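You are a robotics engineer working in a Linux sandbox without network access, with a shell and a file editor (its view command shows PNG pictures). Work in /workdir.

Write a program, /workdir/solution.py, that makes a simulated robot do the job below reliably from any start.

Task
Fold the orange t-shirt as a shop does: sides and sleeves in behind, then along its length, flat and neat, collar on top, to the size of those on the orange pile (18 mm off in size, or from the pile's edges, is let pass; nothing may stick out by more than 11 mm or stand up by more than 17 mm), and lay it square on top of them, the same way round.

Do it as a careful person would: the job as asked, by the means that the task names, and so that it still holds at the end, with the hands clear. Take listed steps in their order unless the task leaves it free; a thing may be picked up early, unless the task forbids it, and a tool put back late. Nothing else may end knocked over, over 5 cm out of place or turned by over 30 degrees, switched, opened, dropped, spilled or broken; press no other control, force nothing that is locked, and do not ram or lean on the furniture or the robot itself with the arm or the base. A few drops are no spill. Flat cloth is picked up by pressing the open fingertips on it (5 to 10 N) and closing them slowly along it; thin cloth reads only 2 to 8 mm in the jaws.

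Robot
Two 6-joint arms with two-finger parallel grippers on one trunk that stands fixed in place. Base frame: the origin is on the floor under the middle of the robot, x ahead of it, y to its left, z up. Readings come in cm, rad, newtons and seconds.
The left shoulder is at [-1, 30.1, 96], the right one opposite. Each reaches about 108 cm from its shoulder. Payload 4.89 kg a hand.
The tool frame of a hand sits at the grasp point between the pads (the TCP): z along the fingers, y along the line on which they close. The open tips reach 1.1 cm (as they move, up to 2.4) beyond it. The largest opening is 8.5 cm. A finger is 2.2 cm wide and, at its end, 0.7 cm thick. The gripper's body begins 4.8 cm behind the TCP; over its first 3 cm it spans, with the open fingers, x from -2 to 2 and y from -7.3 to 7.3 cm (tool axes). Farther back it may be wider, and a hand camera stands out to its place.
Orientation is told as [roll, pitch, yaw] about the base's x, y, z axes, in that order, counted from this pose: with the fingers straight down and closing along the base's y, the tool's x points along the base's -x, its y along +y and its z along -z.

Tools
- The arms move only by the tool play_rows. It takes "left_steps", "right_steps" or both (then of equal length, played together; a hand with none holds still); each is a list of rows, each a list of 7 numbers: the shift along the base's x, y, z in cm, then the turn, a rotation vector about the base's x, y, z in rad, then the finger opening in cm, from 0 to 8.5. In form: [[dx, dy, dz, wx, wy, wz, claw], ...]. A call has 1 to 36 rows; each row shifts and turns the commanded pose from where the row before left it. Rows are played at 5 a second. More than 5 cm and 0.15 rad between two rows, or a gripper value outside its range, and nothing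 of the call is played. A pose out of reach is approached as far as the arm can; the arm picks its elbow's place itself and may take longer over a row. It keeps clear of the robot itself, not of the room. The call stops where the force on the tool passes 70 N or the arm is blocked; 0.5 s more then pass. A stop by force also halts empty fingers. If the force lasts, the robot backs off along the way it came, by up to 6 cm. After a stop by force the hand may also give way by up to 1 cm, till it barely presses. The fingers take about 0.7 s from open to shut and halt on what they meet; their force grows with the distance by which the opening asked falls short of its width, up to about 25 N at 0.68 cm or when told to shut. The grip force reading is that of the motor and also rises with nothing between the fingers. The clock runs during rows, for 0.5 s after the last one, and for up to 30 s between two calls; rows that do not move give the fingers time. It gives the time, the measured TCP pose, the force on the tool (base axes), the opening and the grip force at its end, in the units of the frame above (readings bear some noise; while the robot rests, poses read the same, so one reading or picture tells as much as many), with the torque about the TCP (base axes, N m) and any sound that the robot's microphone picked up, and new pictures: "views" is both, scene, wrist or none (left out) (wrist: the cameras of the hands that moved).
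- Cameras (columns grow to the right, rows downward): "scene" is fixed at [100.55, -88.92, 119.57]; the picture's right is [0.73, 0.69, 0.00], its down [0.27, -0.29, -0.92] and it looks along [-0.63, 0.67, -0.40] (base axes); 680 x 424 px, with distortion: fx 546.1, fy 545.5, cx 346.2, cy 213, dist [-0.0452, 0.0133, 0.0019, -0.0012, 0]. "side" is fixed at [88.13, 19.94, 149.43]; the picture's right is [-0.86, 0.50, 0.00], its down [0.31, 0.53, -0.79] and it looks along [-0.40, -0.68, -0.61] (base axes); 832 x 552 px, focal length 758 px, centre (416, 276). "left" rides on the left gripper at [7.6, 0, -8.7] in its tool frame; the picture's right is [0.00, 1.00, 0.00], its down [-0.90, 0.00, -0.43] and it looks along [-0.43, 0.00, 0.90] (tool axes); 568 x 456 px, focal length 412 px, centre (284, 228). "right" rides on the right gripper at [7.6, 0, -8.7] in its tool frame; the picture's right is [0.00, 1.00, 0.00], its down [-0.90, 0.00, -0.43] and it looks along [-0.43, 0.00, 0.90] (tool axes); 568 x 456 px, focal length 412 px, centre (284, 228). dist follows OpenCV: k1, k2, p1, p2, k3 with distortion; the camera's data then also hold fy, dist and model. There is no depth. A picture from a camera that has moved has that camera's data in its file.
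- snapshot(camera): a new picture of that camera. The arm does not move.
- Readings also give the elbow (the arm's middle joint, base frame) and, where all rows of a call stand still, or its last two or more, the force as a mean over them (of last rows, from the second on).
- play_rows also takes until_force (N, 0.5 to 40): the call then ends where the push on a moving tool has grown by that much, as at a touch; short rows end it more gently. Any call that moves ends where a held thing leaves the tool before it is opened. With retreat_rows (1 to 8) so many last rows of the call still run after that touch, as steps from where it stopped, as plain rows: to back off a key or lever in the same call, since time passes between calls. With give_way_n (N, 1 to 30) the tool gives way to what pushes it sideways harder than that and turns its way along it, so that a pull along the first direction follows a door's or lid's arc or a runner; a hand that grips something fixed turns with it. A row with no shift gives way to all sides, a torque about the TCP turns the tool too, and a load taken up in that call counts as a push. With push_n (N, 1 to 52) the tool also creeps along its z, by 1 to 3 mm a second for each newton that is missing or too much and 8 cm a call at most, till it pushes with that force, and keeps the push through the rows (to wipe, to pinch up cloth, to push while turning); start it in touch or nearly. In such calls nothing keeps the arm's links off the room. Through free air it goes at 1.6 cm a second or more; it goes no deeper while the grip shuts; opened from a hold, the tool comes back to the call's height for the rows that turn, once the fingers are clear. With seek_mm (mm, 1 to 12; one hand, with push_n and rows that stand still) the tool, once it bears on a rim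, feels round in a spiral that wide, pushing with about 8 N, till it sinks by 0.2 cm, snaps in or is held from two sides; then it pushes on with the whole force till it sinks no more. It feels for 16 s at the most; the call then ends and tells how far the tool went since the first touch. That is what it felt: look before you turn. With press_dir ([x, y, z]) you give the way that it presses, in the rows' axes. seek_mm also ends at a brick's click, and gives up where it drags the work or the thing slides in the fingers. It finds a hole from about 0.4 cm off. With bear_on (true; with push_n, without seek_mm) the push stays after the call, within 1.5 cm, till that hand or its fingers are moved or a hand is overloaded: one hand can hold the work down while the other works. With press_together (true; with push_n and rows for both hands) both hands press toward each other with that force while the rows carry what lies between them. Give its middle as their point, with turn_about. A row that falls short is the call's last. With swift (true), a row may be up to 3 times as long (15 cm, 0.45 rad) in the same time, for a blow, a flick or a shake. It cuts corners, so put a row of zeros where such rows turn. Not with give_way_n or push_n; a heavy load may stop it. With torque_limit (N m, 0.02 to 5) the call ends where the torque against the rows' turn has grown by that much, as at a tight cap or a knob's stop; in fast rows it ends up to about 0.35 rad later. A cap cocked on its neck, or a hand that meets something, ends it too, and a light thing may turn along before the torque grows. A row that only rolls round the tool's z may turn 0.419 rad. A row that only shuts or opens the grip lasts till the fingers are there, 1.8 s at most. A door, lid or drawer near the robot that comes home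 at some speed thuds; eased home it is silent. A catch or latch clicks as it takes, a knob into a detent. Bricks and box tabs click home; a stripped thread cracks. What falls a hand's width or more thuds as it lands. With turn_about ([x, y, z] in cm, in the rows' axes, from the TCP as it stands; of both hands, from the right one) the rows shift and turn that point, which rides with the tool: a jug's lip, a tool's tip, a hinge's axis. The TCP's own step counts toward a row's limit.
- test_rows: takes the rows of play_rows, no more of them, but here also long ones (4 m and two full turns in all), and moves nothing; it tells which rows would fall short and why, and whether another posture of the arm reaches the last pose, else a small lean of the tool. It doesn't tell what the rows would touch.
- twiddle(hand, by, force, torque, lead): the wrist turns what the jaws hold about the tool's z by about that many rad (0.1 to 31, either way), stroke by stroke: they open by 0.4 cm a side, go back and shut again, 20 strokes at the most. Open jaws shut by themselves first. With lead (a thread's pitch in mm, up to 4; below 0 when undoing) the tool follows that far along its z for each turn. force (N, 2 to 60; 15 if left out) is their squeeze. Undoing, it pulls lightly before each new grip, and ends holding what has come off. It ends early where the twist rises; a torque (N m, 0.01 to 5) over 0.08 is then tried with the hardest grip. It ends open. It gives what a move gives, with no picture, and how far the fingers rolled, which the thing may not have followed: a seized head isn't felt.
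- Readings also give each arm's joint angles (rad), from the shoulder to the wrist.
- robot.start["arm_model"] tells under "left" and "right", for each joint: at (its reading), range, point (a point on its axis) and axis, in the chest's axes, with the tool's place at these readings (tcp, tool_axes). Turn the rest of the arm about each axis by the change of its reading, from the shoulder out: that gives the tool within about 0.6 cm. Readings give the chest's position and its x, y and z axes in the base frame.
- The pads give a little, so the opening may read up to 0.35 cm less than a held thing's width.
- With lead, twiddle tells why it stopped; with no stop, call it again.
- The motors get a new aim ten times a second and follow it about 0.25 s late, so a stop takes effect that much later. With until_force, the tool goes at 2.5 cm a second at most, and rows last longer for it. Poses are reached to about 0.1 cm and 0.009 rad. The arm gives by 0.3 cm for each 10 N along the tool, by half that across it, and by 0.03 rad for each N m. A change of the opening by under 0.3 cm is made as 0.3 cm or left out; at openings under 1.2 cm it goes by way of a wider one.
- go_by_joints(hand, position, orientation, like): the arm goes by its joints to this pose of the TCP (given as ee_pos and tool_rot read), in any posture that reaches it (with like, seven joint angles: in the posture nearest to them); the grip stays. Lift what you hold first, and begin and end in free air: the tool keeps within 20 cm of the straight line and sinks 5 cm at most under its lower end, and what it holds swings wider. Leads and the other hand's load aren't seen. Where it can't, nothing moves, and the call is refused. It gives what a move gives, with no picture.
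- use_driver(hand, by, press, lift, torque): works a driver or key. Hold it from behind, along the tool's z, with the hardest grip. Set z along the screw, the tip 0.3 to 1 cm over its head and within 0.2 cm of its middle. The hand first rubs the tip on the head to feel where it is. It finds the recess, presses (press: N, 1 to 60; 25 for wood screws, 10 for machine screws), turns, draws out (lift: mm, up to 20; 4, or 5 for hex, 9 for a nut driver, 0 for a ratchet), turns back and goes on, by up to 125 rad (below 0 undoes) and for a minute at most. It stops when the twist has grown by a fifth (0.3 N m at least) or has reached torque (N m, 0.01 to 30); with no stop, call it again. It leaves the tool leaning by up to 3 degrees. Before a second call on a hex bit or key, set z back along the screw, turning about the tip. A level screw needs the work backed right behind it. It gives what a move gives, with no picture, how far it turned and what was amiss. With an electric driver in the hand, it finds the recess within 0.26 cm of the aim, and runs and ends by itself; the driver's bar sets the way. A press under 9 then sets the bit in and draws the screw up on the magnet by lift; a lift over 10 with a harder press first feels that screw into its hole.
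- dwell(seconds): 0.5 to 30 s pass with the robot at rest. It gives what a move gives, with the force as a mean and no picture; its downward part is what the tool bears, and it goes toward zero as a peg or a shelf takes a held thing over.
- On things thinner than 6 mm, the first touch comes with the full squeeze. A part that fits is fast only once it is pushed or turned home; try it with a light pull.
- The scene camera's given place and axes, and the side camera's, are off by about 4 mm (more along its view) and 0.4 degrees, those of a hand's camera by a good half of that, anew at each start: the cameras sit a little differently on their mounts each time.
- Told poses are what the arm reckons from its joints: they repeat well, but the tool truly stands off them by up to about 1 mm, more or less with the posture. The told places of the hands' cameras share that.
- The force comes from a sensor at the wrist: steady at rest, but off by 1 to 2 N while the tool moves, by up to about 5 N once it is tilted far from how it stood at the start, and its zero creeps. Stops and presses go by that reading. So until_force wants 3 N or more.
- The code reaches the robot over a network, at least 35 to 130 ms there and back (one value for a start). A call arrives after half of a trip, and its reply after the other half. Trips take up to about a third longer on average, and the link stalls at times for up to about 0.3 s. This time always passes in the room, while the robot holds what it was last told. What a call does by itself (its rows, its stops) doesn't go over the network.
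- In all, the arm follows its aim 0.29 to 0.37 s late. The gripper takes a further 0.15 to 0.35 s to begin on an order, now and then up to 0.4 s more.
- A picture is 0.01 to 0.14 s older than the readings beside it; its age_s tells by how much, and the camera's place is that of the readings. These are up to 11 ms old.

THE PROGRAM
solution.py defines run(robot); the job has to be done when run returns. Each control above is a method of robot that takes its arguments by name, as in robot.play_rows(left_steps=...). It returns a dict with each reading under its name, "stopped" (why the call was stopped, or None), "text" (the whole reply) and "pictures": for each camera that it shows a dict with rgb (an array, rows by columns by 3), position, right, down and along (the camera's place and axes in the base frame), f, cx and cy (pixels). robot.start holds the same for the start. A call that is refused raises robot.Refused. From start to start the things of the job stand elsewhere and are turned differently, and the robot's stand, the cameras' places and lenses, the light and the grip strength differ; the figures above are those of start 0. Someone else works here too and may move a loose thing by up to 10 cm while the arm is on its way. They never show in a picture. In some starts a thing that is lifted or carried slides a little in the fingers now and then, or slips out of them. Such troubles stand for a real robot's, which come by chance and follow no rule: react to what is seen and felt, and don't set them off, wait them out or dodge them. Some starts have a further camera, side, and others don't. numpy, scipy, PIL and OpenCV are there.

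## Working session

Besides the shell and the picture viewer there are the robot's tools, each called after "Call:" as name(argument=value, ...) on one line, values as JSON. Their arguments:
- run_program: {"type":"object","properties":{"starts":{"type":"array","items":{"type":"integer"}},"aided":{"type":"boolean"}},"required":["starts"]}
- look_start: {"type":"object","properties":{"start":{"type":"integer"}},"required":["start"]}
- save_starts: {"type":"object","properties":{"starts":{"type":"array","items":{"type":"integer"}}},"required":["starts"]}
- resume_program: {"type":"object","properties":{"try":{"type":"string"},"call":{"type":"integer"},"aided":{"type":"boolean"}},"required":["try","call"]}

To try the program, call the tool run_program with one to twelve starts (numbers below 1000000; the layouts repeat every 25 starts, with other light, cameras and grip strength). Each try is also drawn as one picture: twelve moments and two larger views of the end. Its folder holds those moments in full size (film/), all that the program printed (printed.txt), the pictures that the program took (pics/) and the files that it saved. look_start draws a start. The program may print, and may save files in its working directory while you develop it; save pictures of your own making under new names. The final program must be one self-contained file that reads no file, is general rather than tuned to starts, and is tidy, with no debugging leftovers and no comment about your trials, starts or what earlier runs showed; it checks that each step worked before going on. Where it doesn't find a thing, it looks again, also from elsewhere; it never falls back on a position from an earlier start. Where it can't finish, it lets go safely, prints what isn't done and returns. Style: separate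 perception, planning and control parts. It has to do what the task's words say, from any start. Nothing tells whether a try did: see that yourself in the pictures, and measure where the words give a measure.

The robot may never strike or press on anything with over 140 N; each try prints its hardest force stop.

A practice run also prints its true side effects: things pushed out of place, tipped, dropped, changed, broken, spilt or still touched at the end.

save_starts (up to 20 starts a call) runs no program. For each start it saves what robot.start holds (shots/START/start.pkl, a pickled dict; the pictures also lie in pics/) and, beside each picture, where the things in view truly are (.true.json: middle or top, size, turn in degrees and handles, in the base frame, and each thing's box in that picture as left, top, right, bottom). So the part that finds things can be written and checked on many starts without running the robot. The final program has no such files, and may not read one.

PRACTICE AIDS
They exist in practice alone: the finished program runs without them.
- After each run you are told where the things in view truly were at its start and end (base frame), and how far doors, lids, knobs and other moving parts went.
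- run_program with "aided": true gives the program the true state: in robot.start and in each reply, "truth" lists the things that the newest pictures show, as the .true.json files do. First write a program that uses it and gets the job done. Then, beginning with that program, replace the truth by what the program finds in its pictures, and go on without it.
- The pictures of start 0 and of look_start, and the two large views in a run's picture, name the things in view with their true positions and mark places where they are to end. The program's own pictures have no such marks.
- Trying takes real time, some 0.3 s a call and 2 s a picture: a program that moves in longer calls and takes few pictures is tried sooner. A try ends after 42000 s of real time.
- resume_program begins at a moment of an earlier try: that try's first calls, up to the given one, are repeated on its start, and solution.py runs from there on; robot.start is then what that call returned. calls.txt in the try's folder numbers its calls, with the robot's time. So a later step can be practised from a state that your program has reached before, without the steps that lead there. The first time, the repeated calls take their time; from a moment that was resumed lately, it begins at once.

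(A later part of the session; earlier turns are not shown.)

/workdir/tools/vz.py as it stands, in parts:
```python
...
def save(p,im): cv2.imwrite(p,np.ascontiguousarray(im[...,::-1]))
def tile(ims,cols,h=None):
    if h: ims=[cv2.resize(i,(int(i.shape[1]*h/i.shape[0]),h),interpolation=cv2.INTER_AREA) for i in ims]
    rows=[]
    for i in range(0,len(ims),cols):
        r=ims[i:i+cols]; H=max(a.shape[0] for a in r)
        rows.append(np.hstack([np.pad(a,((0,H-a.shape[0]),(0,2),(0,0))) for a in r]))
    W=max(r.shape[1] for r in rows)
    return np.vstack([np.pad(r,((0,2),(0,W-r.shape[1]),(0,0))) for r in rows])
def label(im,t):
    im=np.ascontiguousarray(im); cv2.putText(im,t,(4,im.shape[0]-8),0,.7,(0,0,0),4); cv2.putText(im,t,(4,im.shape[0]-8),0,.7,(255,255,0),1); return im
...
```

```bash
cd /workdir && for s in 150 162; do echo == $s; grep -n -B9 -A1 "PUTDOWN" runs/036_start$s/log.txt | grep -v "^--" | cut -c1-300 | head -70; done
```

```text
== 150
74-#63 snap left
75-#64 snap right
76-  truth 4 side {'own_corners': [[79.5, 15.9, 74.2], [105.8, 0.4, 75.3], [99.2, -35.1, 76.2], [55.1, -13.0, 74.9]], 'neck': [73.6, -33.3, 74.2], 'top_z': 77.2, 'lies_open': 0.87, 'corners': [[54.0, -12.4, 75.1], [99.2, -35.1, 77.0], [106.4, -0.2, 75.2], [79.5, 16.1, 75.2]]}
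77-  LOOK 4 side area 1622 flat 0.933 creased 0.94 face_up False FLAT
78-MOVE hem {'left': ([79.5, 13.5], [50.5, 3.0, 75.3]), 'right': ([104.4, -1.2], [50.5, -25.5, 75.3])} way [-1.  0.] slack 3.1
79-#65 [834s] t=152.2 n=25   L[80.4,14.9,80.1] [0.0,-0.0,-0.54] F[-0.4,0.1,0.0] o3.28 g0.1 R[103.1,-0.6,80.0] [-0.89,0.53,2.35] F[-0.1,0.1,0.6] o3.28 g0.2
80-#66 [848s] t=154.5 n=7 {'until_force': 6.0} stopped in row 7 (right hand): the force on the tool changed by as much as was asked; the commanded pose now lies on the row's line, as far along as the tool got L[80.4,14.9,77.1] [0.0,-0.0,-0.54] F[-0.6,0.1,0.2] o3.28 g0.1 R[103.2,-0.6,77.3] [-0.9,0.53
81-#67 [860s] t=156.0 n=3 {'push_n': 6.0}  L[80.4,14.9,76.6] [-0.0,-0.0,-0.54] F[-1.1,0.7,4.7] o3.28 g0.3 R[103.3,-0.6,77.3] [-0.9,0.53,2.35] F[-1.0,-0.4,3.6] o3.28 g0.1
82-#68 [876s] t=157.6 n=4   L[79.7,13.6,76.7] [-0.0,-0.01,-0.54] F[0.1,0.9,3.7] o0.15 g42.2 R[102.9,-1.7,76.4] [-0.9,0.53,2.35] F[-0.3,0.5,0.6] o0.0 g33.2
83:PUTDOWN a pinch caught nothing
84-#69 [892s] t=159.2 n=4   R[102.8,-1.7,77.9] [-0.9,0.53,2.35] F[-0.1,0.7,1.8] o5.04 g0.1
92-#77 snap left
93-#78 snap right
94-  truth 5 hem {'own_corners': [[79.2, 15.6, 74.3], [105.1, 0.7, 75.2], [99.1, -35.2, 76.1], [55.5, -12.6, 74.9]], 'neck': [73.4, -33.1, 74.2], 'top_z': 77.2, 'lies_open': 0.88, 'corners': [[54.4, -12.1, 75.1], [99.1, -35.2, 77.0], [105.8, 0.2, 74.8], [79.0, 15.7, 75.3]]}
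95-  LOOK 5 hem area 1627 flat 0.937 creased 0.941 face_up False FLAT
96-MOVE hem {'left': ([79.1, 14.0], [50.5, 2.9, 75.3]), 'right': ([103.7, -1.0], [50.5, -25.4, 75.3])} way [-1.  0.] slack 3.2
97-#79 [962s] t=184.1 n=25   L[79.2,13.9,79.9] [0.0,-0.0,-1.24] F[-0.4,-0.2,0.2] o4.64 g0.0 R[102.6,-0.3,80.2] [-0.78,0.51,2.44] F[-1.0,-0.1,0.5] o3.28 g0.2
98-#80 [972s] t=186.5 n=7 {'until_force': 6.0} stopped in row 7 (right hand): the force on the tool changed by as much as was asked; the commanded pose now lies on the row's line, as far along as the tool got L[79.2,13.9,76.7] [0.0,-0.0,-1.24] F[-0.8,0.1,0.3] o4.64 g0.0 R[102.6,-0.3,77.4] [-0.78,0.5
99-#81 [980s] t=187.9 n=3 {'push_n': 6.0}  L[79.2,13.9,76.4] [0.01,-0.0,-1.24] F[-2.0,1.1,5.8] o4.64 g1.2 R[102.6,-0.3,77.3] [-0.77,0.51,2.44] F[-0.9,-0.5,3.6] o3.28 g0.0
100-#82 [1000s] t=190.3 n=4   L[79.2,13.9,76.7] [0.0,-0.0,-1.24] F[0.3,-0.4,5.2] o0.35 g41.9 R[102.2,-1.5,76.5] [-0.78,0.5,2.44] F[-0.5,0.7,0.5] o0.0 g34.1
101:PUTDOWN a pinch caught nothing
102-#83 [1012s] t=191.9 n=4   R[102.2,-1.5,77.8] [-0.78,0.51,2.43] F[-0.2,0.6,1.6] o4.99 g0.1
226-    side -1 [-10.0, -10.3, -10.5, -10.7, -10.9, -10.8, -10.2, -10.0, -10.0, -9.9, -10.1]
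227-    end 1 [47.0, 48.6, 47.4, 47.3, 48.2, 48.0, 47.0]
228-    end -1 [-0.6, -0.1, -0.1, -0.0, 0.2, 0.3, 0.2]
229-  DEMAND 1.6 {'the outline is wrong': 0.47, 'the hem is crooked': 0.49, 'the right fold is crooked': 0.57, 'the left fold is crooked': 0.49}
230-MOVE length fold {'left': ([64.0, -35.0], [81.4, 2.0, 76.2]), 'right': ([78.4, -41.9], [95.9, -4.8, 76.2])} way [0.43 0.9 ] slack 0.0
231-#179 [2144s] t=415.4 n=24   L[62.4,-36.5,80.4] [-0.08,-0.32,-0.43] F[-0.3,0.5,0.7] o4.29 g0.0 R[78.0,-44.0,80.4] [-0.0,-0.18,2.7] F[-0.6,0.3,0.1] o4.29 g0.0
232-#180 [2154s] t=417.6 n=7 {'until_force': 6.0}  L[62.4,-36.5,77.0] [-0.08,-0.32,-0.43] F[-0.1,-0.2,3.6] o4.31 g0.0 R[78.0,-44.0,77.0] [-0.0,-0.18,2.7] F[-1.2,0.5,-0.1] o4.29 g0.1
233-#181 [2165s] t=419.0 n=3 {'push_n': 6.0}  L[62.5,-36.5,77.0] [-0.08,-0.32,-0.43] F[-0.9,0.0,5.3] o4.31 g0.2 R[77.9,-43.9,76.6] [-0.01,-0.18,2.7] F[-0.2,0.8,7.3] o4.31 g1.3
234-#182 [2181s] t=420.6 n=4   L[63.2,-34.8,77.0] [-0.07,-0.32,-0.43] F[-0.7,-0.4,2.2] o0.0 g26.5 R[78.7,-42.3,76.8] [-0.0,-0.18,2.7] F[-1.2,-0.9,6.9] o0.33 g42.1
235:PUTDOWN None
236-#183 [2210s] t=423.4 n=4   L[63.2,-34.9,77.0] [-0.08,-0.32,-0.43] F[-0.2,0.1,0.6] o4.95 g0.0
279-#220 snap left
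280-#221 snap right
281-  truth 15 hem {'own_corners': [[57.5, 0.9, 74.4], [65.1, -31.5, 74.2], [93.0, -25.9, 74.3], [86.2, 15.8, 75.5]], 'neck': [101.3, -8.0, 77.2], 'top_z': 77.8, 'lies_open': 0.75, 'corners': [[57.5, 0.9, 74.4], [65.3, -31.8, 75.1], [107.0, -9.7, 75.8], [86.9, 16.4, 75.2]]}
282-  LOOK 15 hem area 1398 flat 0.837 creased 0.894 face_up True 
283-MOVE side {'left': ([87.0, 14.9], [88.0, 1.7, 75.3]), 'right': ([60.1, 0.4], [103.0, -24.3, 75.3])} way [0.87 0.5 ] slack 2.8
284-#222 [2727s] t=520.0 n=14   L[87.0,15.0,79.9] [-0.0,0.0,-1.32] F[-0.9,0.1,0.8] o4.64 g0.0 R[59.3,1.9,80.0] [0.0,0.0,0.52] F[-1.2,-0.2,-0.4] o3.23 g0.0
285-#223 [2733s] t=522.2 n=7 {'until_force': 6.0}  L[87.0,15.0,76.4] [-0.0,0.0,-1.32] F[-0.8,0.1,0.9] o4.64 g0.0 R[59.3,1.9,76.6] [0.0,-0.0,0.52] F[-0.4,0.2,0.8] o3.28 g0.0
286-#224 [2742s] t=523.6 n=3 {'push_n': 6.0}  L[87.0,15.0,76.3] [-0.0,0.0,-1.32] F[-0.9,0.3,5.3] o4.64 g0.9 R[59.3,1.9,76.5] [0.0,-0.0,0.52] F[-1.5,-0.2,6.2] o3.28 g0.3
287-#225 [2755s] t=525.2 n=4   L[87.0,14.9,76.6] [0.0,0.0,-1.32] F[-1.4,-0.1,4.2] o0.4 g41.3 R[60.0,0.6,76.6] [0.0,-0.0,0.52] F[-0.9,0.8,3.9] o0.0 g33.9
288:PUTDOWN a pinch caught nothing
289-#226 [2780s] t=528.2 n=4   R[60.1,0.6,76.4] [0.0,0.0,0.52] F[-0.6,-0.2,0.1] o4.95 g0.5
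351-#279 snap left
352-#280 snap right
353-  truth 19 hem {'own_corners': [[81.9, 22.5, 72.5], [106.6, 2.7, 75.3], [87.1, -25.6, 74.1], [62.0, -1.8, 74.6]], 'neck': [65.7, -23.7, 74.2], 'top_z': 77.4, 'lies_open': 0.85, 'corners': [[56.0, -4.6, 74.9], [84.0, -32.1, 75.1], [107.0, 2.4, 74.3], [81.7, 22.8, 73.6]]}
354-  LOOK 19 hem area 1591 flat 0.913 creased 0.943 face_up False FLAT
355-MOVE hem {'left': ([81.6, 21.1], [50.5, 3.3, 75.3]), 'right': ([104.0, 1.6], [50.5, -25.8, 75.3])} way [-1.  0.] slack 2.4
356-#281 [3366s] t=658.7 n=24   L[81.7,21.1,80.0] [0.0,-0.0,-1.36] F[-0.8,-0.2,0.1] o4.64 g0.1 R[102.6,1.7,80.2] [-1.0,0.38,2.22] F[-1.6,-0.3,0.1] o3.37 g0.1
357-#282 [3372s] t=660.9 n=7 {'until_force': 6.0}  L[81.7,21.2,76.5] [0.0,-0.01,-1.36] F[-1.1,0.7,0.4] o4.64 g0.2 R[102.7,1.7,77.1] [-1.0,0.38,2.22] F[-2.2,-0.8,5.0] o3.37 g0.1
358-#283 [3379s] t=662.3 n=3 {'push_n': 6.0}  L[81.7,21.1,76.2] [-0.0,-0.01,-1.36] F[-1.5,0.6,6.8] o4.64 g1.5 R[102.7,1.8,77.1] [-1.01,0.39,2.22] F[-1.4,-0.6,3.8] o3.37 g0.0
359-#284 [3418s] t=665.5 n=4   L[81.6,21.2,76.4] [-0.0,-0.0,-1.36] F[-3.8,2.2,5.7] o0.35 g42.4 R[102.2,1.0,77.3] [-1.02,0.39,2.22] F[-1.0,-0.1,-0.4] o0.0 g32.2
360:PUTDOWN a pinch caught nothing
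361-#285 [3435s] t=667.0 n=4   R[102.1,0.7,77.5] [-0.99,0.38,2.23] F[0.6,2.9,15.5] o4.88 g0.0
369-#293 snap left
370-#294 snap right
371-  truth 20 hem {'own_corners': [[81.7, 22.9, 73.6], [105.9, 1.8, 75.3], [87.1, -25.6, 74.1], [62.0, -1.8, 74.6]], 'neck': [65.5, -23.8, 74.2], 'top_z': 77.4, 'lies_open': 0.84, 'corners': [[55.9, -4.6, 74.8], [83.8, -32.3, 74.8], [106.4, 1.5, 74.4], [81.7, 22.9, 73.6]]}
372-  LOOK 20 hem area 1560 flat 0.911 creased 0.945 face_up False FLAT
373-MOVE hem {'left': ([81.9, 21.2], [50.5, 3.4, 75.3]), 'right': ([103.5, 0.8], [50.5, -25.9, 75.3])} way [-1.  0.] slack 2.3
374-#295 [3482s] t=692.5 n=23   L[81.9,21.2,79.8] [0.0,-0.0,-1.22] F[-1.2,0.0,0.1] o4.6 g0.2 R[102.3,1.1,80.2] [-0.95,0.36,2.24] F[-1.3,-0.3,-0.4] o3.32 g0.1
375-#296 [3488s] t=694.6 n=7 {'until_force': 6.0}  L[81.9,21.2,76.4] [0.0,-0.0,-1.22] F[-1.1,0.2,0.5] o4.6 g0.0 R[102.4,1.1,77.0] [-0.95,0.36,2.24] F[-1.6,-0.6,3.7] o3.37 g0.1
376-#297 [3494s] t=696.0 n=3 {'push_n': 6.0}  L[81.9,21.2,76.2] [-0.0,-0.0,-1.22] F[-1.8,0.8,7.9] o4.64 g1.2 R[102.5,1.1,77.0] [-0.95,0.36,2.24] F[-2.4,-0.3,4.6] o3.37 g0.1
377-#298 [3504s] t=697.6 n=4   L[81.8,21.2,76.4] [-0.0,-0.01,-1.22] F[-4.0,0.3,6.8] o0.33 g42.5 R[101.8,0.2,76.2] [-0.96,0.36,2.23] F[-0.8,1.4,6.8] o0.0 g38.1
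378:PUTDOWN a pinch caught nothing
379-#299 [3516s] t=699.2 n=4   R[101.8,0.2,77.6] [-0.96,0.36,2.24] F[-1.2,0.5,1.6] o5.04 g0.1
460-#368 snap right
461-  truth 25 crease {'own_corners': [[85.8, 2.5, 74.2], [96.2, 0.0, 77.1], [69.5, -26.1, 75.3], [54.2, -11.2, 74.9]], 'neck': [69.1, -34.8, 74.2], 'top_z': 78.2, 'lies_open': 0.66, 'corners': [[54.3, -13.6, 74.9], [77.7, -40.4, 74.9], [99.9, -1.5, 75.5], [80.1, 6.2, 74.8]]}
462-  LOOK 25 crease area 1216
463-  LOCATE [91.3  2.4] -120.8 match 0.871
== 162
144-#124 snap right
145-  truth 7 crease {'own_corners': [[92.7, 13.8, 76.4], [80.0, 3.7, 74.2], [49.5, 28.7, 74.7], [69.7, 38.8, 76.0]], 'neck': [69.3, 48.9, 74.2], 'top_z': 77.1, 'lies_open': 0.69, 'corners': [[49.2, 27.7, 74.5], [79.3, 1.7, 74.4], [97.3, 12.6, 74.6], [78.3, 51.6, 74.9]]}
146-  LOOK 7 crease area 1241
147-  LOCATE [87.1  7.7] 115.1 match 0.918
148-    side 1 [12.2, 13.4, 14.5, 15.2, 15.7, 15.8, 20.6, 23.6, 25.9, 21.1, 15.4]
149-    side -1 [-11.6, -10.8, -10.4, -10.0, -10.0, -9.8, -10.1, -10.5, -10.8, -11.5, -11.9]
150-    end 1 [44.4, 45.3, 44.8, 45.0, 45.9, 45.7, 44.4]
151-    end -1 [0.8, 0.9, 0.5, -0.0, 0.0, -0.1, -0.0]
152-  DEMAND 1.6 {'the outline is wrong': 0.54, 'the hem is crooked': 0.7, 'the right fold is crooked': 1.21, 'the left side is uneven': 1.69}
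153:PUTDOWN None
154-#125 [1581s] t=269.1 n=5   L[63.5,52.5,123.8] [0.0,0.39,0.0] F[-1.4,-0.3,-0.3] o8.52 g0.1 R[52.0,8.0,121.8] [-0.0,0.2,0.0] F[0.7,0.2,-0.7] o8.52 g0.0
224-#186 snap left
225-#187 snap right
226-  truth 11 hem {'own_corners': [[81.7, 2.3, 75.9], [100.8, 27.9, 76.5], [74.6, 51.0, 75.6], [49.1, 22.4, 74.8]], 'neck': [61.2, 47.5, 74.3], 'top_z': 77.2, 'lies_open': 0.91, 'corners': [[48.9, 21.4, 74.7], [81.3, 2.2, 74.8], [102.9, 26.4, 75.3], [79.3, 56.3, 75.6]]}
227-  LOOK 11 hem area 1649 flat 0.923 creased 0.948 face_up True FLAT
228-MOVE crease {'left': ([55.1, 37.4], [80.9, 53.9, 75.4]), 'right': ([84.4, 7.7], [95.1, 15.1, 75.4])} way [0.94 0.34] slack 2.5
229-#188 [2382s] t=402.7 n=21   L[55.0,37.3,80.0] [-0.0,0.0,-0.79] F[-0.7,-1.0,1.5] o3.64 g0.0 R[84.2,7.6,80.1] [-0.15,0.03,2.34] F[1.1,-0.2,-0.7] o3.55 g0.1
230-#189 [2392s] t=405.1 n=7 {'until_force': 6.0} stopped in row 7 (right hand): the force on the tool changed by as much as was asked; the commanded pose now lies on the row's line, as far along as the tool got L[55.0,37.3,76.6] [-0.0,-0.0,-0.79] F[-0.5,-0.6,1.6] o3.64 g0.2 R[84.2,7.6,76.9] [-0.15,
231-#190 [2400s] t=406.4 n=3 {'push_n': 6.0}  L[55.0,37.3,76.6] [-0.0,-0.0,-0.79] F[-0.5,-0.6,3.9] o3.64 g0.0 R[84.2,7.6,76.9] [-0.15,0.03,2.34] F[0.5,0.0,4.8] o3.55 g0.8
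232-#191 [2460s] t=413.4 n=4   L[55.1,37.3,76.7] [0.0,-0.0,-0.79] F[0.1,-0.5,4.5] o0.48 g3.6 R[84.1,7.5,76.8] [-0.14,0.03,2.34] F[0.4,0.0,0.1] o0.0 g23.3
233:PUTDOWN None
234-#192 [2482s] t=416.0 n=4   R[84.1,7.6,76.8] [-0.14,0.03,2.34] F[1.1,0.3,0.5] o5.03 g0.0
```

```bash
cd /workdir && cat > tools/pinchstats.py <<'EOF'
import re,glob,sys,numpy as np
from scipy.spatial.transform import Rotation as R
pat=re.compile(r'([LR])\[([^\]]*)\] \[([^\]]*)\] F\[([^\]]*)\] o([-\d.]+) g([-\d.]+)')
def parse(l):
    return {m[0]:(np.array(eval(m[1])),np.array(eval(m[2])),np.array(eval(m[3])),float(m[4]),float(m[5])) for m in pat.findall(l)}
def tl(o): return 2.4-(5.72-np.sqrt(5.72**2-(o/2-0.49)**2))
def low(p,r,o):
    Rm=R.from_euler('xyz',r); d=Rm.apply([0,0,-1]); y=Rm.apply([0,1,0]); x=Rm.apply([1,0,0])
    c=p+d*tl(o)
    f=[c[2]+s*y[2]*o/2-abs(x[2])*1.1+min(0,s*y[2]*.7) for s in (1,-1)]
    return min(f)-74,max(f)-74,np.arcsin(abs(x[2])),np.arcsin(abs(y[2]))
rows=[]
for f in sorted(glob.glob('runs/0*/log.txt')):
    if int(f[5:8])<int(sys.argv[1]): continue
    L=open(f).read().split('\n'); mv=None
    for i,l in enumerate(L):
        if l.startswith('MOVE'): mv=l.split('{')[0][5:].strip()
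        if "push_n" in l and i+1<len(L) and 'push_n' not in L[i+1] and L[i+1].startswith('#'):
            a,b=parse(l),parse(L[i+1])
            for h in a:
                if h not in b: continue
                lo,hi,lx,ly=low(a[h][0],a[h][1],a[h][3]); lo2,_,_,_=low(b[h][0],b[h][1],b[h][3])
                rows.append((mv,f[5:-8],l.split()[0],h,a[h][0][:2],lx,ly,a[h][3],lo,hi,a[h][2][2],lo2,b[h][2][2],b[h][3]))
import collections
for mv in sorted({r[0] for r in rows if r[0]}):
    rs=[r for r in rows if r[0]==mv]
    print('==',mv,len(rs),'empty',sum(r[-1]<.08 for r in rs),'leaning',sum(np.hypot(r[5],r[6])>.08 for r in rs))
    for r in rs:
        if r[-1]<.08 or (np.hypot(r[5],r[6])>.08 and mv!='stack') or (len(sys.argv)>2 and mv==sys.argv[2]):
            print('  ',r[1],r[2],r[3],r[4],'lean x %.2f y %.2f o %.1f low %.2f hi %.2f F %.1f -> low %.2f F %.1f o %.2f'%r[5:], 'EMPTY' if r[-1]<.08 else '')
EOF
python3 tools/pinchstats.py 30 | cut -c1-170
```

```text
== crease 34 empty 3 leaning 6
   035_start130 #111 R [75.  25.7] lean x 0.10 y 0.29 o 3.6 low 0.23 hi 1.47 F 4.9 -> low 0.57 F 0.3 o 0.32 
   036_start150 #356 L [94.1  8.2] lean x 0.18 y 0.10 o 3.6 low 0.25 hi 0.67 F 4.5 -> low 0.27 F 2.9 o 0.59 
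   036_start156 #113 R [88.9  8.8] lean x 0.05 y 0.35 o 3.6 low 0.08 hi 1.57 F 5.3 -> low 0.47 F 0.0 o 0.00 EMPTY
   036_start156 #127 R [89.   8.2] lean x 0.06 y 0.35 o 3.6 low 0.07 hi 1.56 F 4.9 -> low 0.46 F -0.6 o 0.00 EMPTY
   036_start162 #112 R [84.3  8.7] lean x 0.05 y 0.14 o 3.7 low 0.58 hi 1.19 F 5.4 -> low 0.67 F 1.9 o 0.27 
   036_start162 #190 R [84.2  7.6] lean x 0.03 y 0.15 o 3.5 low 0.27 hi 0.90 F 4.8 -> low 0.31 F 0.1 o 0.00 EMPTY
== cuffs 24 empty 0 leaning 4
   035_start132 #160 R [76.  26.9] lean x 0.38 y 0.13 o 4.6 low -0.03 hi 0.66 F 5.6 -> low 0.09 F 0.8 o 0.20 
   036_start150 #125 L [93.8 13.2] lean x 0.07 y 0.07 o 4.6 low 0.02 hi 0.40 F 5.2 -> low -0.01 F 2.5 o 0.24 
   036_start150 #253 L [92.6  3.8] lean x 0.07 y 0.18 o 4.6 low 0.02 hi 0.98 F 6.2 -> low 0.23 F 0.8 o 0.29 
   036_start162 #154 R [85.5 12.4] lean x 0.07 y 0.30 o 4.7 low -0.07 hi 1.52 F 4.8 -> low 0.38 F -0.2 o 0.41 
== ends 44 empty 0 leaning 0
== hem 66 empty 4 leaning 10
   035_start130 #233 R [80.9 10.5] lean x 0.04 y 0.09 o 3.3 low 0.28 hi 0.64 F 6.4 -> low 0.31 F 3.5 o 0.17 
   035_start132 #131 L [50.4  9.8] lean x 0.11 y 0.00 o 3.3 low 0.21 hi 0.21 F 5.6 -> low 0.21 F 5.8 o 0.16 
   035_start132 #131 R [30.8  4.4] lean x 0.01 y 0.11 o 4.6 low 0.17 hi 0.76 F 5.5 -> low 0.30 F 0.2 o 0.62 
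   036_start149 #113 R [61.2 34.7] lean x 0.02 y 0.20 o 3.4 low 0.28 hi 1.08 F 4.8 -> low 0.28 F 3.9 o 0.22 
   036_start150 #67 R [103.3  -0.6] lean x 0.53 y 0.74 o 3.3 low -0.06 hi 2.63 F 3.6 -> low 0.09 F 0.6 o 0.00 EMPTY
   036_start150 #81 R [102.6  -0.3] lean x 0.51 y 0.65 o 3.3 low -0.09 hi 2.33 F 3.6 -> low 0.06 F 0.5 o 0.00 EMPTY
   036_start150 #268 L [87.4  0.4] lean x 0.04 y 0.09 o 3.3 low 0.37 hi 0.73 F 5.1 -> low 0.31 F 3.2 o 0.20 
   036_start150 #283 R [102.7   1.8] lean x 0.39 y 0.90 o 3.4 low -0.30 hi 2.88 F 3.8 -> low 1.18 F -0.4 o 0.00 EMPTY
   036_start150 #297 R [102.5   1.1] lean x 0.36 y 0.87 o 3.4 low -0.44 hi 2.66 F 4.6 -> low -0.00 F 6.8 o 0.00 EMPTY
   036_start162 #96 R [83.8 11.6] lean x 0.02 y 0.20 o 4.6 low -0.08 hi 0.98 F 6.4 -> low 0.05 F 0.4 o 0.41 
== length fold 18 empty 1 leaning 18
   035_start127 #112 L [28.5 -4.1] lean x 0.18 y 0.02 o 4.3 low 0.33 hi 0.42 F 5.6 -> low 0.43 F 4.2 o 0.24 
   035_start127 #112 R [ 36.9 -18. ] lean x 0.19 y 0.03 o 4.3 low 0.20 hi 0.34 F 4.5 -> low 0.32 F 3.4 o 0.32 
   035_start127 #266 L [27.9 -1.6] lean x 0.16 y 0.01 o 4.4 low 0.38 hi 0.43 F 5.8 -> low 0.37 F 3.4 o 0.20 
   035_start127 #266 R [ 38.2 -16.3] lean x 0.16 y 0.00 o 4.4 low 0.41 hi 0.41 F 5.3 -> low 0.46 F 3.2 o 0.60 
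   035_start129 #141 L [44.4 31.4] lean x 0.18 y 0.01 o 4.3 low 0.46 hi 0.51 F 5.3 -> low 0.45 F 3.1 o 0.27 
   035_start129 #141 R [30.  22.8] lean x 0.18 y 0.00 o 4.3 low 0.39 hi 0.39 F 4.9 -> low 0.35 F 3.7 o 0.27 
   035_start132 #287 L [50.8 55.1] lean x 0.18 y 0.00 o 4.4 low 0.39 hi 0.39 F 5.2 -> low 0.35 F 5.0 o 0.35 
   035_start132 #287 R [37.5 45.2] lean x 0.18 y 0.01 o 4.4 low 0.17 hi 0.22 F 6.1 -> low 0.25 F 3.9 o 0.27 
   035_start146 #110 L [56.9 39. ] lean x 0.19 y 0.01 o 4.3 low 0.25 hi 0.30 F 5.8 -> low 0.34 F 4.5 o 0.32 
   035_start146 #110 R [44.  29.3] lean x 0.20 y 0.00 o 4.4 low 0.48 hi 0.48 F 5.5 -> low 0.44 F 3.9 o 0.24 
   036_start148 #155 L [68.5 44.5] lean x 0.17 y 0.01 o 4.4 low 0.27 hi 0.32 F 6.9 -> low 0.26 F 5.0 o 0.21 
   036_start148 #155 R [53.  36.4] lean x 0.17 y 0.00 o 4.4 low 0.50 hi 0.50 F 4.8 -> low 0.44 F 4.4 o 0.48 
   036_start149 #156 L [53.  46.4] lean x 0.16 y 0.00 o 4.3 low 0.40 hi 0.40 F 4.6 -> low 0.46 F 3.0 o 0.44 
   036_start149 #156 R [38.6 36. ] lean x 0.17 y 0.00 o 4.4 low 0.40 hi 0.40 F 3.1 -> low 0.36 F 2.6 o 0.37 
   036_start150 #181 L [ 62.5 -36.5] lean x 0.32 y 0.08 o 4.3 low 0.40 hi 0.78 F 5.3 -> low 0.35 F 2.2 o 0.00 EMPTY
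   036_start150 #181 R [ 77.9 -43.9] lean x 0.18 y 0.01 o 4.3 low 0.26 hi 0.31 F 7.3 -> low 0.25 F 6.9 o 0.33 
   036_start155 #111 L [52.1 48.1] lean x 0.18 y 0.02 o 4.3 low 0.24 hi 0.33 F 4.4 -> low 0.34 F 2.6 o 0.24 
   036_start155 #111 R [39.1 37.2] lean x 0.18 y 0.01 o 4.3 low 0.36 hi 0.41 F 6.1 -> low 0.43 F 5.3 o 0.41 
== side 18 empty 2 leaning 1
   035_start132 #146 R [76.5 28.2] lean x 0.18 y 0.41 o 3.3 low -0.09 hi 1.52 F 4.5 -> low -0.01 F 3.3 o 0.00 EMPTY
   036_start150 #224 R [59.3  1.9] lean x 0.00 y 0.00 o 3.3 low 0.22 hi 0.22 F 6.2 -> low 0.22 F 3.9 o 0.00 EMPTY
== side fold 18 empty 0 leaning 0
== stack 16 empty 0 leaning 15
== string 29 empty 0 leaning 1
   036_start150 #96 R [ 98.6 -34.4] lean x 0.06 y 0.13 o 4.6 low -0.03 hi 0.66 F 5.7 -> low 0.06 F 0.2 o 0.29 
```

```bash
cd /workdir && cat tools/tops.py && grep -H "DEMAND" runs/03[56]_start*/log.txt | cut -c6-240
```

```text
import sys; sys.path.insert(0,'tools')
from vz import *
# usage: tops.py pattern cols height runs...
pat,cols,h=sys.argv[1],int(sys.argv[2]),int(sys.argv[3]); ims=[]
for r in sys.argv[4:]:
    fs=sorted(f for p in pat.split(',') for f in glob.glob(f'{r}/{p}.png'))
    row=[]
    for f in fs:
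        im=cv2.imread(f)[...,::-1]
        if im.shape[:2]==(448,832):
            r_,g_=im[...,0].astype(int),im[...,1].astype(int); m=(r_-g_>0.25*(r_+g_))&(r_>40)
            n,lab,st,ce=cv2.connectedComponentsWithStats(m.astype(np.uint8))
            ok=[i for i in range(1,n) if st[i,4]>2500]
            c=int(min(ce[i,0] for i in ok)) if ok else 400
            c=int(np.clip(c-170,0,832-340)); im=im[80:440,c:c+340]
        row.append(label(im,os.path.basename(r.rstrip('/')).split('_')[1][5:]+' '+os.path.basename(f)[3:-4]))
    ims+=row
    if len(sys.argv)>5 and len(fs)>1: ims+=[np.zeros((360,340,3),np.uint8)]*(-len(row)%cols)
save('view/m.jpg',tile(ims,cols,h))
035_start127/log.txt:  DEMAND 1.6 {'the outline is wrong': 0.4, 'the hem is crooked': 0.51, 'the right side is uneven': 0.29, 'the left fold is crooked': 0.39}
035_start127/log.txt:  DEMAND 1.6 {'the outline is wrong': 0.42, 'the hem is crooked': 0.26, 'the right fold is crooked': 0.65, 'the left fold is crooked': 0.51}
035_start127/log.txt:  DEMAND 1.6 {'the size is wrong': 0.88, 'the shoulders miss the hem': -0.01, 'a side is crooked': 0.62, "the front isn't on top": 0.16}
035_start127/log.txt:  DEMAND 1.6 {'it stands up': 0.94}
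035_start127/log.txt:  DEMAND 1.6 {'it sticks out': 0.61, 'it leaves the pile bare': 0.06, 'it stands up': 1.87, "the front isn't on top": 0.3}
035_start127/log.txt:  DEMAND 1.6 {'the outline is wrong': 0.38, 'the hem is crooked': 0.37, 'the right side is uneven': 0.55, 'the left fold is crooked': 0.53}
035_start127/log.txt:  DEMAND 1.6 {'the outline is wrong': 0.31, 'the hem is crooked': 0.48, 'the right fold is crooked': 0.41, 'the left fold is crooked': 0.66}
035_start127/log.txt:  DEMAND 1.6 {'the size is wrong': 0.71, 'the shoulders miss the hem': -0.01, 'a side is crooked': 0.53, "the front isn't on top": 0.18}
035_start127/log.txt:  DEMAND 1.6 {'it stands up': 0.62}
035_start127/log.txt:  DEMAND 1.6 {'it sticks out': 1.26, 'it leaves the pile bare': 0.02, 'it stands up': 1.06, "the front isn't on top": 0.17}
035_start129/log.txt:  DEMAND 1.6 {'the outline is wrong': 0.47, 'the hem is crooked': 0.19, 'the right side is uneven': 0.51, 'the left fold is crooked': 0.2}
035_start129/log.txt:  DEMAND 1.6 {'the outline is wrong': 0.32, 'the hem is crooked': 0.32, 'the right fold is crooked': 0.38, 'the left fold is crooked': 0.3}
035_start129/log.txt:  DEMAND 1.6 {'the size is wrong': 0.5, 'the shoulders miss the hem': 0.45, 'a side is crooked': 0.16, "the front isn't on top": 0.16}
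035_start129/log.txt:  DEMAND 1.6 {'it stands up': 0.69}
035_start129/log.txt:  DEMAND 1.6 {'it sticks out': 0.85, 'it leaves the pile bare': 0.0, 'it stands up': 0.94, "the front isn't on top": 0.16}
035_start130/log.txt:  DEMAND 1.6 {'the outline is wrong': 0.88, 'the hem is crooked': 0.16, 'the right fold is crooked': 0.27, 'the left side is uneven': 1.85}
035_start132/log.txt:  DEMAND 1.6 {'the outline is wrong': 0.51, 'the hem is crooked': 0.44, 'the right fold is crooked': 0.14, 'the left side is uneven': 1.64}
035_start132/log.txt:  DEMAND 1.6 {'the outline is wrong': 0.59, 'the hem is crooked': 0.34, 'the right fold is crooked': 0.17, 'the left side is uneven': 0.54}
035_start132/log.txt:  DEMAND 1.6 {'the outline is wrong': 0.36, 'the hem is crooked': 0.43, 'the right fold is crooked': 0.56, 'the left fold is crooked': 0.4}
035_start132/log.txt:  DEMAND 1.6 {'the size is wrong': 0.36, 'the shoulders miss the hem': -0.34, 'a side is crooked': 0.58, "the front isn't on top": 0.17}
035_start132/log.txt:  DEMAND 1.6 {'it stands up': 0.81}
035_start132/log.txt:  DEMAND 1.6 {'it sticks out': 0.35, 'it leaves the pile bare': 0.0, 'it stands up': 1.0, "the front isn't on top": 0.18}
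035_start146/log.txt:  DEMAND 1.6 {'the outline is wrong': 0.56, 'the hem is crooked': 0.3, 'the right fold is crooked': 0.11, 'the left side is uneven': 0.11}
035_start146/log.txt:  DEMAND 1.6 {'the outline is wrong': 0.44, 'the hem is crooked': 0.35, 'the right fold is crooked': 0.36, 'the left fold is crooked': 0.82}
035_start146/log.txt:  DEMAND 1.6 {'the size is wrong': 0.34, 'the shoulders miss the hem': 0.28, 'a side is crooked': 0.1, "the front isn't on top": 0.16}
035_start146/log.txt:  DEMAND 1.6 {'it stands up': 0.62}
035_start146/log.txt:  DEMAND 1.6 {'it sticks out': 0.71, 'it leaves the pile bare': 0.04, 'it stands up': 0.81, "the front isn't on top": 0.15}
036_start148/log.txt:  DEMAND 1.6 {'the outline is wrong': 0.55, 'the hem is crooked': 0.42, 'the right fold is crooked': 0.74, 'the left side is uneven': 0.35}
036_start148/log.txt:  DEMAND 1.6 {'the outline is wrong': 0.4, 'the hem is crooked': 0.38, 'the right fold is crooked': 0.6, 'the left fold is crooked': 0.24}
036_start148/log.txt:  DEMAND 1.6 {'the size is wrong': 0.5, 'the shoulders miss the hem': 0.38, 'a side is crooked': 0.15, "the front isn't on top": 0.21}
036_start148/log.txt:  DEMAND 1.6 {'it stands up': 1.06}
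036_start149/log.txt:  DEMAND 1.6 {'the outline is wrong': 0.24, 'the hem is crooked': 0.32, 'the right fold is crooked': 0.85, 'the left side is uneven': 0.08}
036_start149/log.txt:  DEMAND 1.6 {'the outline is wrong': 0.31, 'the hem is crooked': 0.54, 'the right fold is crooked': 0.62, 'the left fold is crooked': 0.45}
036_start149/log.txt:  DEMAND 1.6 {'the size is wrong': 0.5, 'the shoulders miss the hem': 0.82, 'a side is crooked': 0.09, "the front isn't on top": 0.19}
036_start149/log.txt:  DEMAND 1.6 {'it stands up': 1.37}
036_start150/log.txt:  DEMAND 1.6 {'the outline is wrong': 0.72, 'the hem is crooked': 0.12, 'the right side is uneven': 0.39, 'the left fold is crooked': 0.19}
036_start150/log.txt:  DEMAND 1.6 {'the outline is wrong': 0.47, 'the hem is crooked': 0.49, 'the right fold is crooked': 0.57, 'the left fold is crooked': 0.49}
036_start150/log.txt:  DEMAND 1.6 {'the outline is wrong': 0.86, 'the hem is crooked': 1.32, 'the right side is uneven': 1.8, 'the left fold is crooked': 0.38}
036_start155/log.txt:  DEMAND 1.6 {'the outline is wrong': 1.11, 'the hem is crooked': 1.24, 'the right fold is crooked': 0.12, 'the left side is uneven': 1.29}
036_start155/log.txt:  DEMAND 1.6 {'the outline is wrong': 0.54, 'the hem is crooked': 1.28, 'the right fold is crooked': 0.41, 'the left fold is crooked': 0.78}
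036_start155/log.txt:  DEMAND 1.6 {'the size is wrong': 1.5, 'the shoulders miss the hem': 0.59, 'a side is crooked': 0.79, "the front isn't on top": 0.16}
036_start155/log.txt:  DEMAND 1.6 {'it stands up': 1.06}
036_start162/log.txt:  DEMAND 1.6 {'the outline is wrong': 0.54, 'the hem is crooked': 0.7, 'the right fold is crooked': 1.21, 'the left side is uneven': 1.69}
```

```bash
cd /workdir && cat > tools/sel.py <<'EOF'
import sys; sys.path.insert(0,'tools')
from vz import *
# usage: sel.py cols height files...  : crops round the shirt
cols,h=int(sys.argv[1]),int(sys.argv[2]); ims=[]
for f in sys.argv[3:]:
    im=cv2.imread(f)[...,::-1]
    if im.shape[:2]==(448,832):
        r_,g_=im[...,0].astype(int),im[...,1].astype(int); m=(r_-g_>0.25*(r_+g_))&(r_>40)
        n,lab,st,ce=cv2.connectedComponentsWithStats(m.astype(np.uint8))
        ok=[i for i in range(1,n) if st[i,4]>2500]
        i=min(ok,key=lambda i:ce[i,0]); c=int(np.clip(st[i,0]+st[i,2]/2-130,0,832-260)); r=int(np.clip(st[i,1]+st[i,3]/2-130,0,448-260))
        im=cv2.resize(im[r:r+260,c:c+260],None,fx=2,fy=2,interpolation=cv2.INTER_CUBIC)
    ims.append(label(im,f.split('/')[1][:3]+' '+f.split('/')[1][9:]+' '+os.path.basename(f)[3:-4]))
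save('view/m.jpg',tile(ims,cols,h))
EOF
for r in 035_start130 035_start132 036_start150 036_start155 036_start162; do echo $r $(ls runs/$r | grep "raw.*\(crease\|hem\)"); done
```

```text
035_start130 raw06_hem.png raw07_hem.png raw08_crease.png raw09_crease.png raw12_hem.png raw13_hem.png raw16_hem.png raw17_hem.png
035_start132 raw05_hem.png raw10_hem.png raw14_hem.png raw15_crease.png raw16_crease.png raw18_crease.png
036_start150 raw05_hem.png raw06_hem.png raw10_hem.png raw11_crease.png raw15_hem.png raw19_hem.png raw20_hem.png raw21_hem.png raw24_hem.png raw25_crease.png
036_start155 raw04_hem.png raw05_hem.png raw06_crease.png
036_start162 raw06_hem.png raw07_crease.png raw08_crease.png raw11_hem.png
```

```bash
cd /workdir && python3 tools/sel.py 4 400 runs/035_start130/raw07_hem.png runs/035_start130/raw08_crease.png runs/035_start132/raw14_hem.png runs/035_start132/raw15_crease.png runs/036_start150/raw24_hem.png runs/036_start150/raw25_crease.png runs/036_start155/raw05_hem.png runs/036_start155/raw06_crease.png runs/036_start162/raw06_hem.png runs/036_start162/raw07_crease.png runs/036_start150/raw10_hem.png runs/036_start150/raw11_crease.png; grep -h "MOVE crease" runs/035_start13[02]/log.txt runs/036_start1{50,55,62,48,49}/log.txt runs/035_start1{27,29,46}/log.txt
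```

```text
MOVE crease {'left': ([39.3, 44.2], [42.2, 37.3, 75.3]), 'right': ([75.5, 26.1], [25.3, 1.0, 75.3])} way [-0.91  0.42] slack 2.5
MOVE crease {'left': ([29.4, 24.9], [71.7, 8.5, 75.3]), 'right': ([68.0, 8.2], [35.8, -12.3, 75.3])} way [ 0.5  -0.87] slack 2.5
MOVE crease {'left': ([32.4, 21.7], [53.4, 52.5, 75.3]), 'right': ([69.6, 9.8], [78.1, 22.9, 75.3])} way [0.77 0.64] slack 2.5
MOVE crease {'left': ([43.4, 51.3], [52.7, 53.2, 75.3]), 'right': ([51.7, 11.2], [78.8, 22.2, 75.3])} way [0.77 0.64] slack 2.5
MOVE crease {'left': ([89.9, 11.0], [96.9, -4.2, 75.3]), 'right': ([52.5, -9.2], [79.1, -42.3, 75.3])} way [ 0.91 -0.42] slack 2.5
MOVE crease {'left': ([94.4, 8.1], [97.8, -3.2, 75.3]), 'right': ([55.1, 2.0], [78.2, -37.3, 75.3])} way [ 0.87 -0.5 ] slack 2.5
MOVE crease {'left': ([65.8, 29.5], [54.3, 45.5, 75.3]), 'right': ([26.7, 11.1], [78.7, 10.6, 75.3])} way [0.82 0.57] slack 2.5
MOVE crease {'left': ([55.0, 31.2], [80.3, 48.1, 75.4]), 'right': ([84.6, 8.7], [95.7, 14.9, 75.4])} way [0.91 0.42] slack 2.5
MOVE crease {'left': ([55.1, 37.4], [80.9, 53.9, 75.4]), 'right': ([84.4, 7.7], [95.1, 15.1, 75.4])} way [0.94 0.34] slack 2.5
MOVE crease {'left': ([45.9, 7.6], [69.8, 42.4, 75.4]), 'right': ([85.9, -7.3], [87.7, 4.2, 75.4])} way [0.91 0.42] slack 2.5
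MOVE crease {'left': ([32.4, 19.4], [54.7, 44.8, 75.4]), 'right': ([67.6, 0.2], [77.3, 12.4, 75.4])} way [0.82 0.57] slack 2.5
MOVE crease {'left': ([29.3, 19.7], [73.8, 8.4, 75.3]), 'right': ([69.6, 2.2], [38.2, -16.5, 75.3])} way [ 0.57 -0.82] slack 2.5
MOVE crease {'left': ([28.7, 24.2], [72.4, 7.4, 75.3]), 'right': ([59.9, -1.7], [39.6, -15.6, 75.3])} way [ 0.57 -0.82] slack 2.5
MOVE crease {'left': ([75.1, -1.1], [31.2, 20.8, 75.4]), 'right': ([36.3, -14.0], [51.3, -14.2, 75.4])} way [-0.87 -0.5 ] slack 2.5
MOVE crease {'left': ([40.9, -5.6], [58.9, 36.6, 75.3]), 'right': ([80.8, -18.1], [82.6, 2.8, 75.3])} way [0.82 0.57] slack 2.5
```

View /workdir/view/m.jpg

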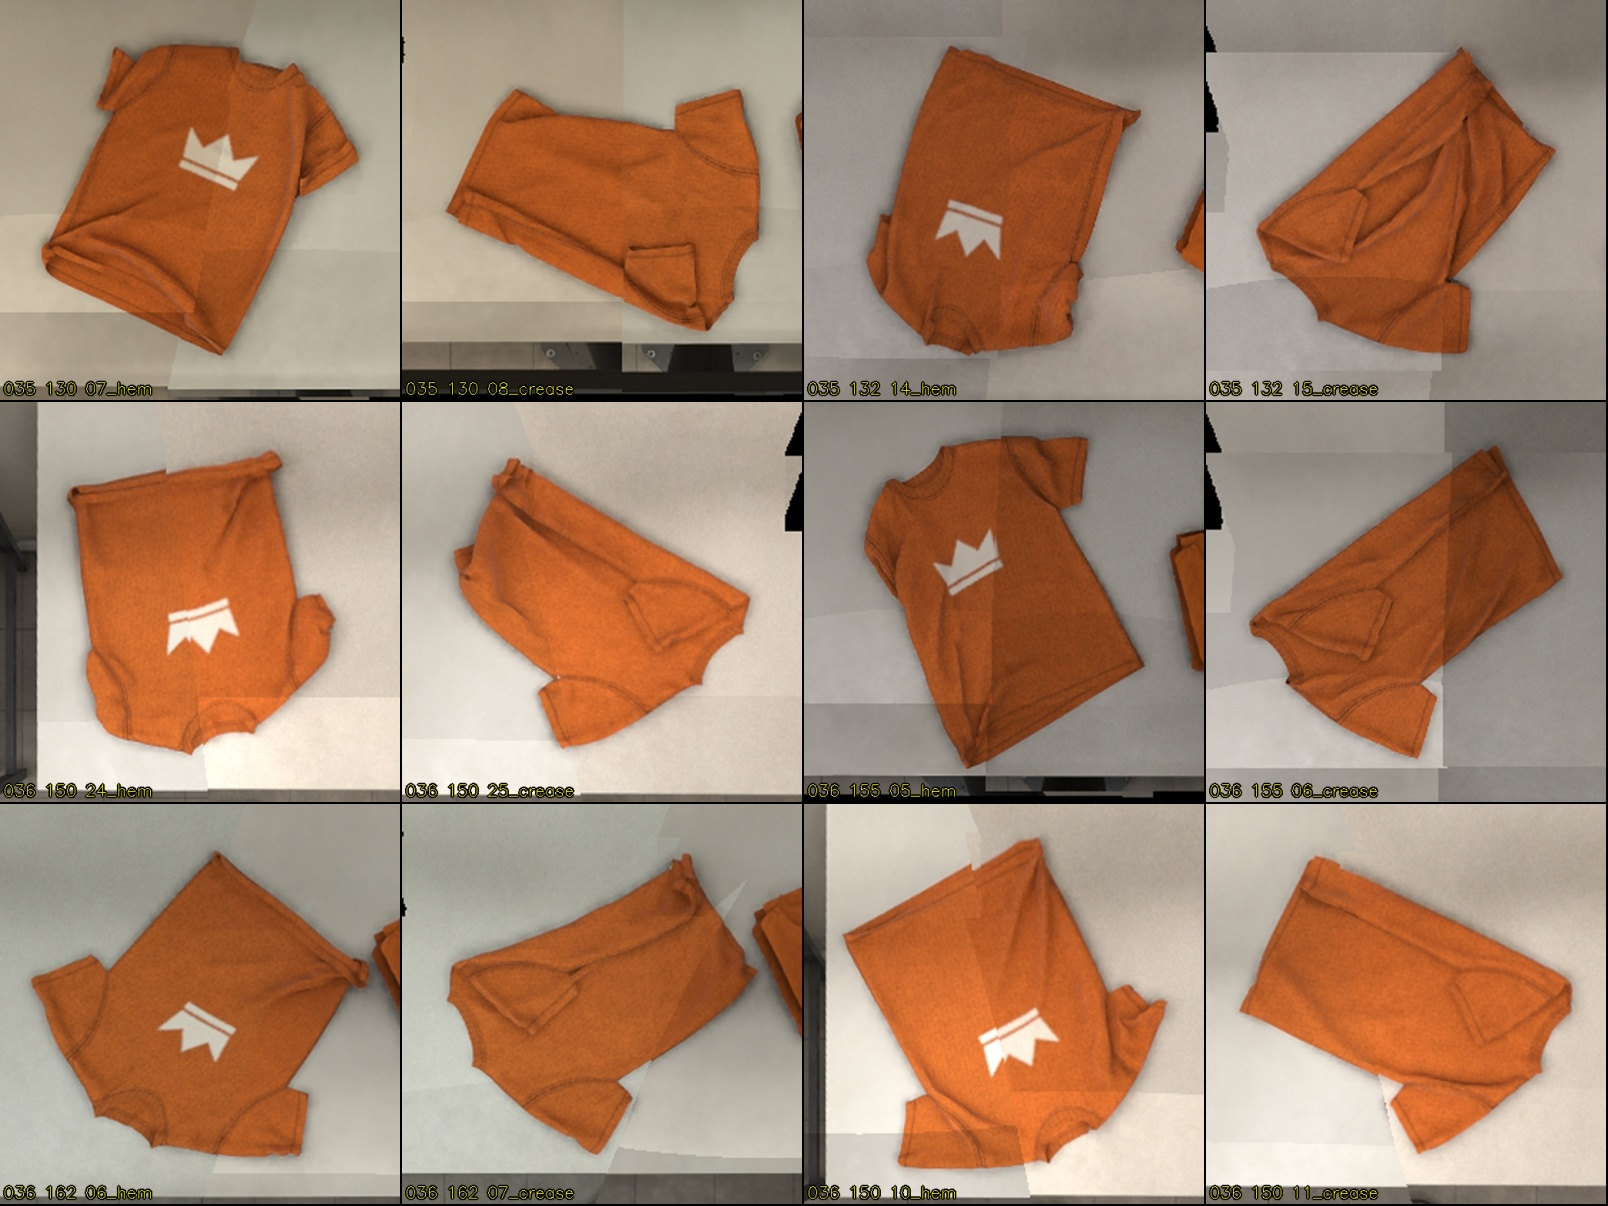

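```bash
cd /workdir && python3 tools/pinchstats.py 33 crease | sed -n '/== crease/,/== cuffs/p' | cut -c1-150; python3 tools/pinchstats.py 35 hem | sed -n '/== hem/,/== len/p' | cut -c1-150 | awk '{print $1,$2,$3,$(NF-1),$NF}' | paste - - | column -t
```

```text
== crease 34 empty 3 leaning 6
   035_start127 #83 L [29.5 19.8] lean x 0.00 y 0.00 o 3.6 low 0.25 hi 0.25 F 5.9 -> low 0.21 F 5.8 o 0.36 
   035_start127 #83 R [69.6  2.1] lean x 0.00 y 0.00 o 3.6 low 0.25 hi 0.25 F 7.6 -> low 0.21 F 5.6 o 0.48 
   035_start127 #237 L [28.9 24.1] lean x 0.05 y 0.00 o 3.6 low 0.20 hi 0.20 F 4.7 -> low 0.26 F 3.8 o 0.44 
   035_start127 #237 R [60.  -1.8] lean x 0.00 y 0.00 o 3.6 low 0.26 hi 0.26 F 4.7 -> low 0.21 F 4.8 o 0.40 
   035_start129 #112 L [75.2 -1.1] lean x 0.00 y 0.00 o 3.7 low 0.36 hi 0.36 F 6.4 -> low 0.41 F 5.7 o 0.32 
   035_start129 #112 R [ 36.4 -14.1] lean x 0.00 y 0.00 o 3.7 low 0.26 hi 0.26 F 7.9 -> low 0.19 F 5.7 o 0.53 
   035_start130 #111 L [39.4 44.2] lean x 0.00 y 0.00 o 3.7 low 0.16 hi 0.16 F 3.1 -> low 0.21 F 0.9 o 0.21 
   035_start130 #111 R [75.  25.7] lean x 0.10 y 0.29 o 3.6 low 0.23 hi 1.47 F 4.9 -> low 0.57 F 0.3 o 0.32 
   035_start130 #250 L [29.5 24.8] lean x 0.05 y 0.01 o 3.6 low 0.18 hi 0.22 F 7.6 -> low 0.15 F 0.5 o 0.24 
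   035_start130 #250 R [68.   8.4] lean x 0.00 y 0.00 o 3.7 low 0.26 hi 0.26 F 5.9 -> low 0.29 F 4.4 o 0.49 
   035_start132 #211 L [32.3 21.7] lean x 0.00 y 0.00 o 3.7 low 0.26 hi 0.26 F 5.9 -> low 0.21 F 4.0 o 0.39 
   035_start132 #211 R [69.6  9.7] lean x 0.00 y 0.00 o 3.6 low 0.25 hi 0.25 F 5.8 -> low 0.30 F 4.8 o 0.51 
   035_start132 #258 L [43.4 51.4] lean x 0.00 y 0.00 o 3.6 low 0.26 hi 0.26 F 4.3 -> low 0.31 F 3.2 o 0.43 
   035_start132 #258 R [51.7 11.2] lean x 0.00 y 0.00 o 3.7 low 0.26 hi 0.26 F 5.3 -> low 0.21 F 4.8 o 0.47 
   035_start146 #82 L [41.  -5.6] lean x 0.01 y 0.00 o 3.6 low 0.25 hi 0.25 F 5.1 -> low 0.19 F 5.6 o 0.48 
   035_start146 #82 R [ 80.8 -18.2] lean x 0.00 y 0.00 o 3.6 low 0.36 hi 0.36 F 5.2 -> low 0.31 F 4.4 o 0.32 
   036_start148 #127 L [45.8  7.6] lean x 0.00 y 0.00 o 3.6 low 0.26 hi 0.26 F 4.7 -> low 0.31 F 3.2 o 0.48 
   036_start148 #127 R [86.  -7.3] lean x 0.00 y 0.00 o 3.6 low 0.36 hi 0.36 F 6.3 -> low 0.41 F 3.2 o 0.44 
   036_start149 #128 L [32.5 19.4] lean x 0.00 y 0.00 o 3.6 low 0.25 hi 0.25 F 4.8 -> low 0.31 F 3.5 o 0.48 
   036_start149 #128 R [67.6  0.2] lean x 0.00 y 0.00 o 3.7 low 0.36 hi 0.36 F 6.5 -> low 0.31 F 4.5 o 0.44 
   036_start150 #153 L [89.9 11.1] lean x 0.00 y 0.00 o 3.6 low 0.36 hi 0.36 F 5.6 -> low 0.30 F 5.3 o 0.24 
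   036_start150 #153 R [52.5 -9.3] lean x 0.00 y 0.00 o 3.6 low 0.26 hi 0.26 F 7.1 -> low 0.21 F 3.8 o 0.29 
   036_start150 #356 L [94.1  8.2] lean x 0.18 y 0.10 o 3.6 low 0.25 hi 0.67 F 4.5 -> low 0.27 F 2.9 o 0.59 
   036_start150 #356 R [55.2  2. ] lean x 0.00 y 0.00 o 3.6 low 0.26 hi 0.26 F 8.2 -> low 0.20 F 4.8 o 0.33 
   036_start155 #83 L [65.8 29.5] lean x 0.00 y 0.00 o 3.6 low 0.36 hi 0.36 F 4.4 -> low 0.30 F 5.1 o 0.53 
   036_start155 #83 R [26.6 11.3] lean x 0.00 y 0.00 o 3.7 low 0.26 hi 0.26 F 7.0 -> low 0.21 F 5.0 o 0.24 
   036_start156 #113 L [73.8 47.1] lean x 0.00 y 0.00 o 3.6 low 0.26 hi 0.26 F 6.1 -> low 0.30 F 4.9 o 0.43 
   036_start156 #113 R [88.9  8.8] lean x 0.05 y 0.35 o 3.6 low 0.08 hi 1.57 F 5.3 -> low 0.47 F 0.0 o 0.00 EMPTY
   036_start156 #127 L [74.  47.9] lean x 0.00 y 0.00 o 3.6 low 0.25 hi 0.25 F 6.5 -> low 0.30 F 5.0 o 0.52 
   036_start156 #127 R [89.   8.2] lean x 0.06 y 0.35 o 3.6 low 0.07 hi 1.56 F 4.9 -> low 0.46 F -0.6 o 0.00 EMPTY
   036_start162 #112 L [55.  31.2] lean x 0.00 y 0.00 o 3.6 low 0.36 hi 0.36 F 5.2 -> low 0.29 F 3.9 o 0.48 
   036_start162 #112 R [84.3  8.7] lean x 0.05 y 0.14 o 3.7 low 0.58 hi 1.19 F 5.4 -> low 0.67 F 1.9 o 0.27 
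   036_start162 #190 L [55.  37.3] lean x 0.00 y 0.00 o 3.6 low 0.36 hi 0.36 F 3.9 -> low 0.31 F 4.5 o 0.48 
   036_start162 #190 R [84.2  7.6] lean x 0.03 y 0.15 o 3.5 low 0.27 hi 0.90 F 4.8 -> low 0.31 F 0.1 o 0.00 EMPTY
== cuffs 24 empty 0 leaning 4bash: column: command not found
```

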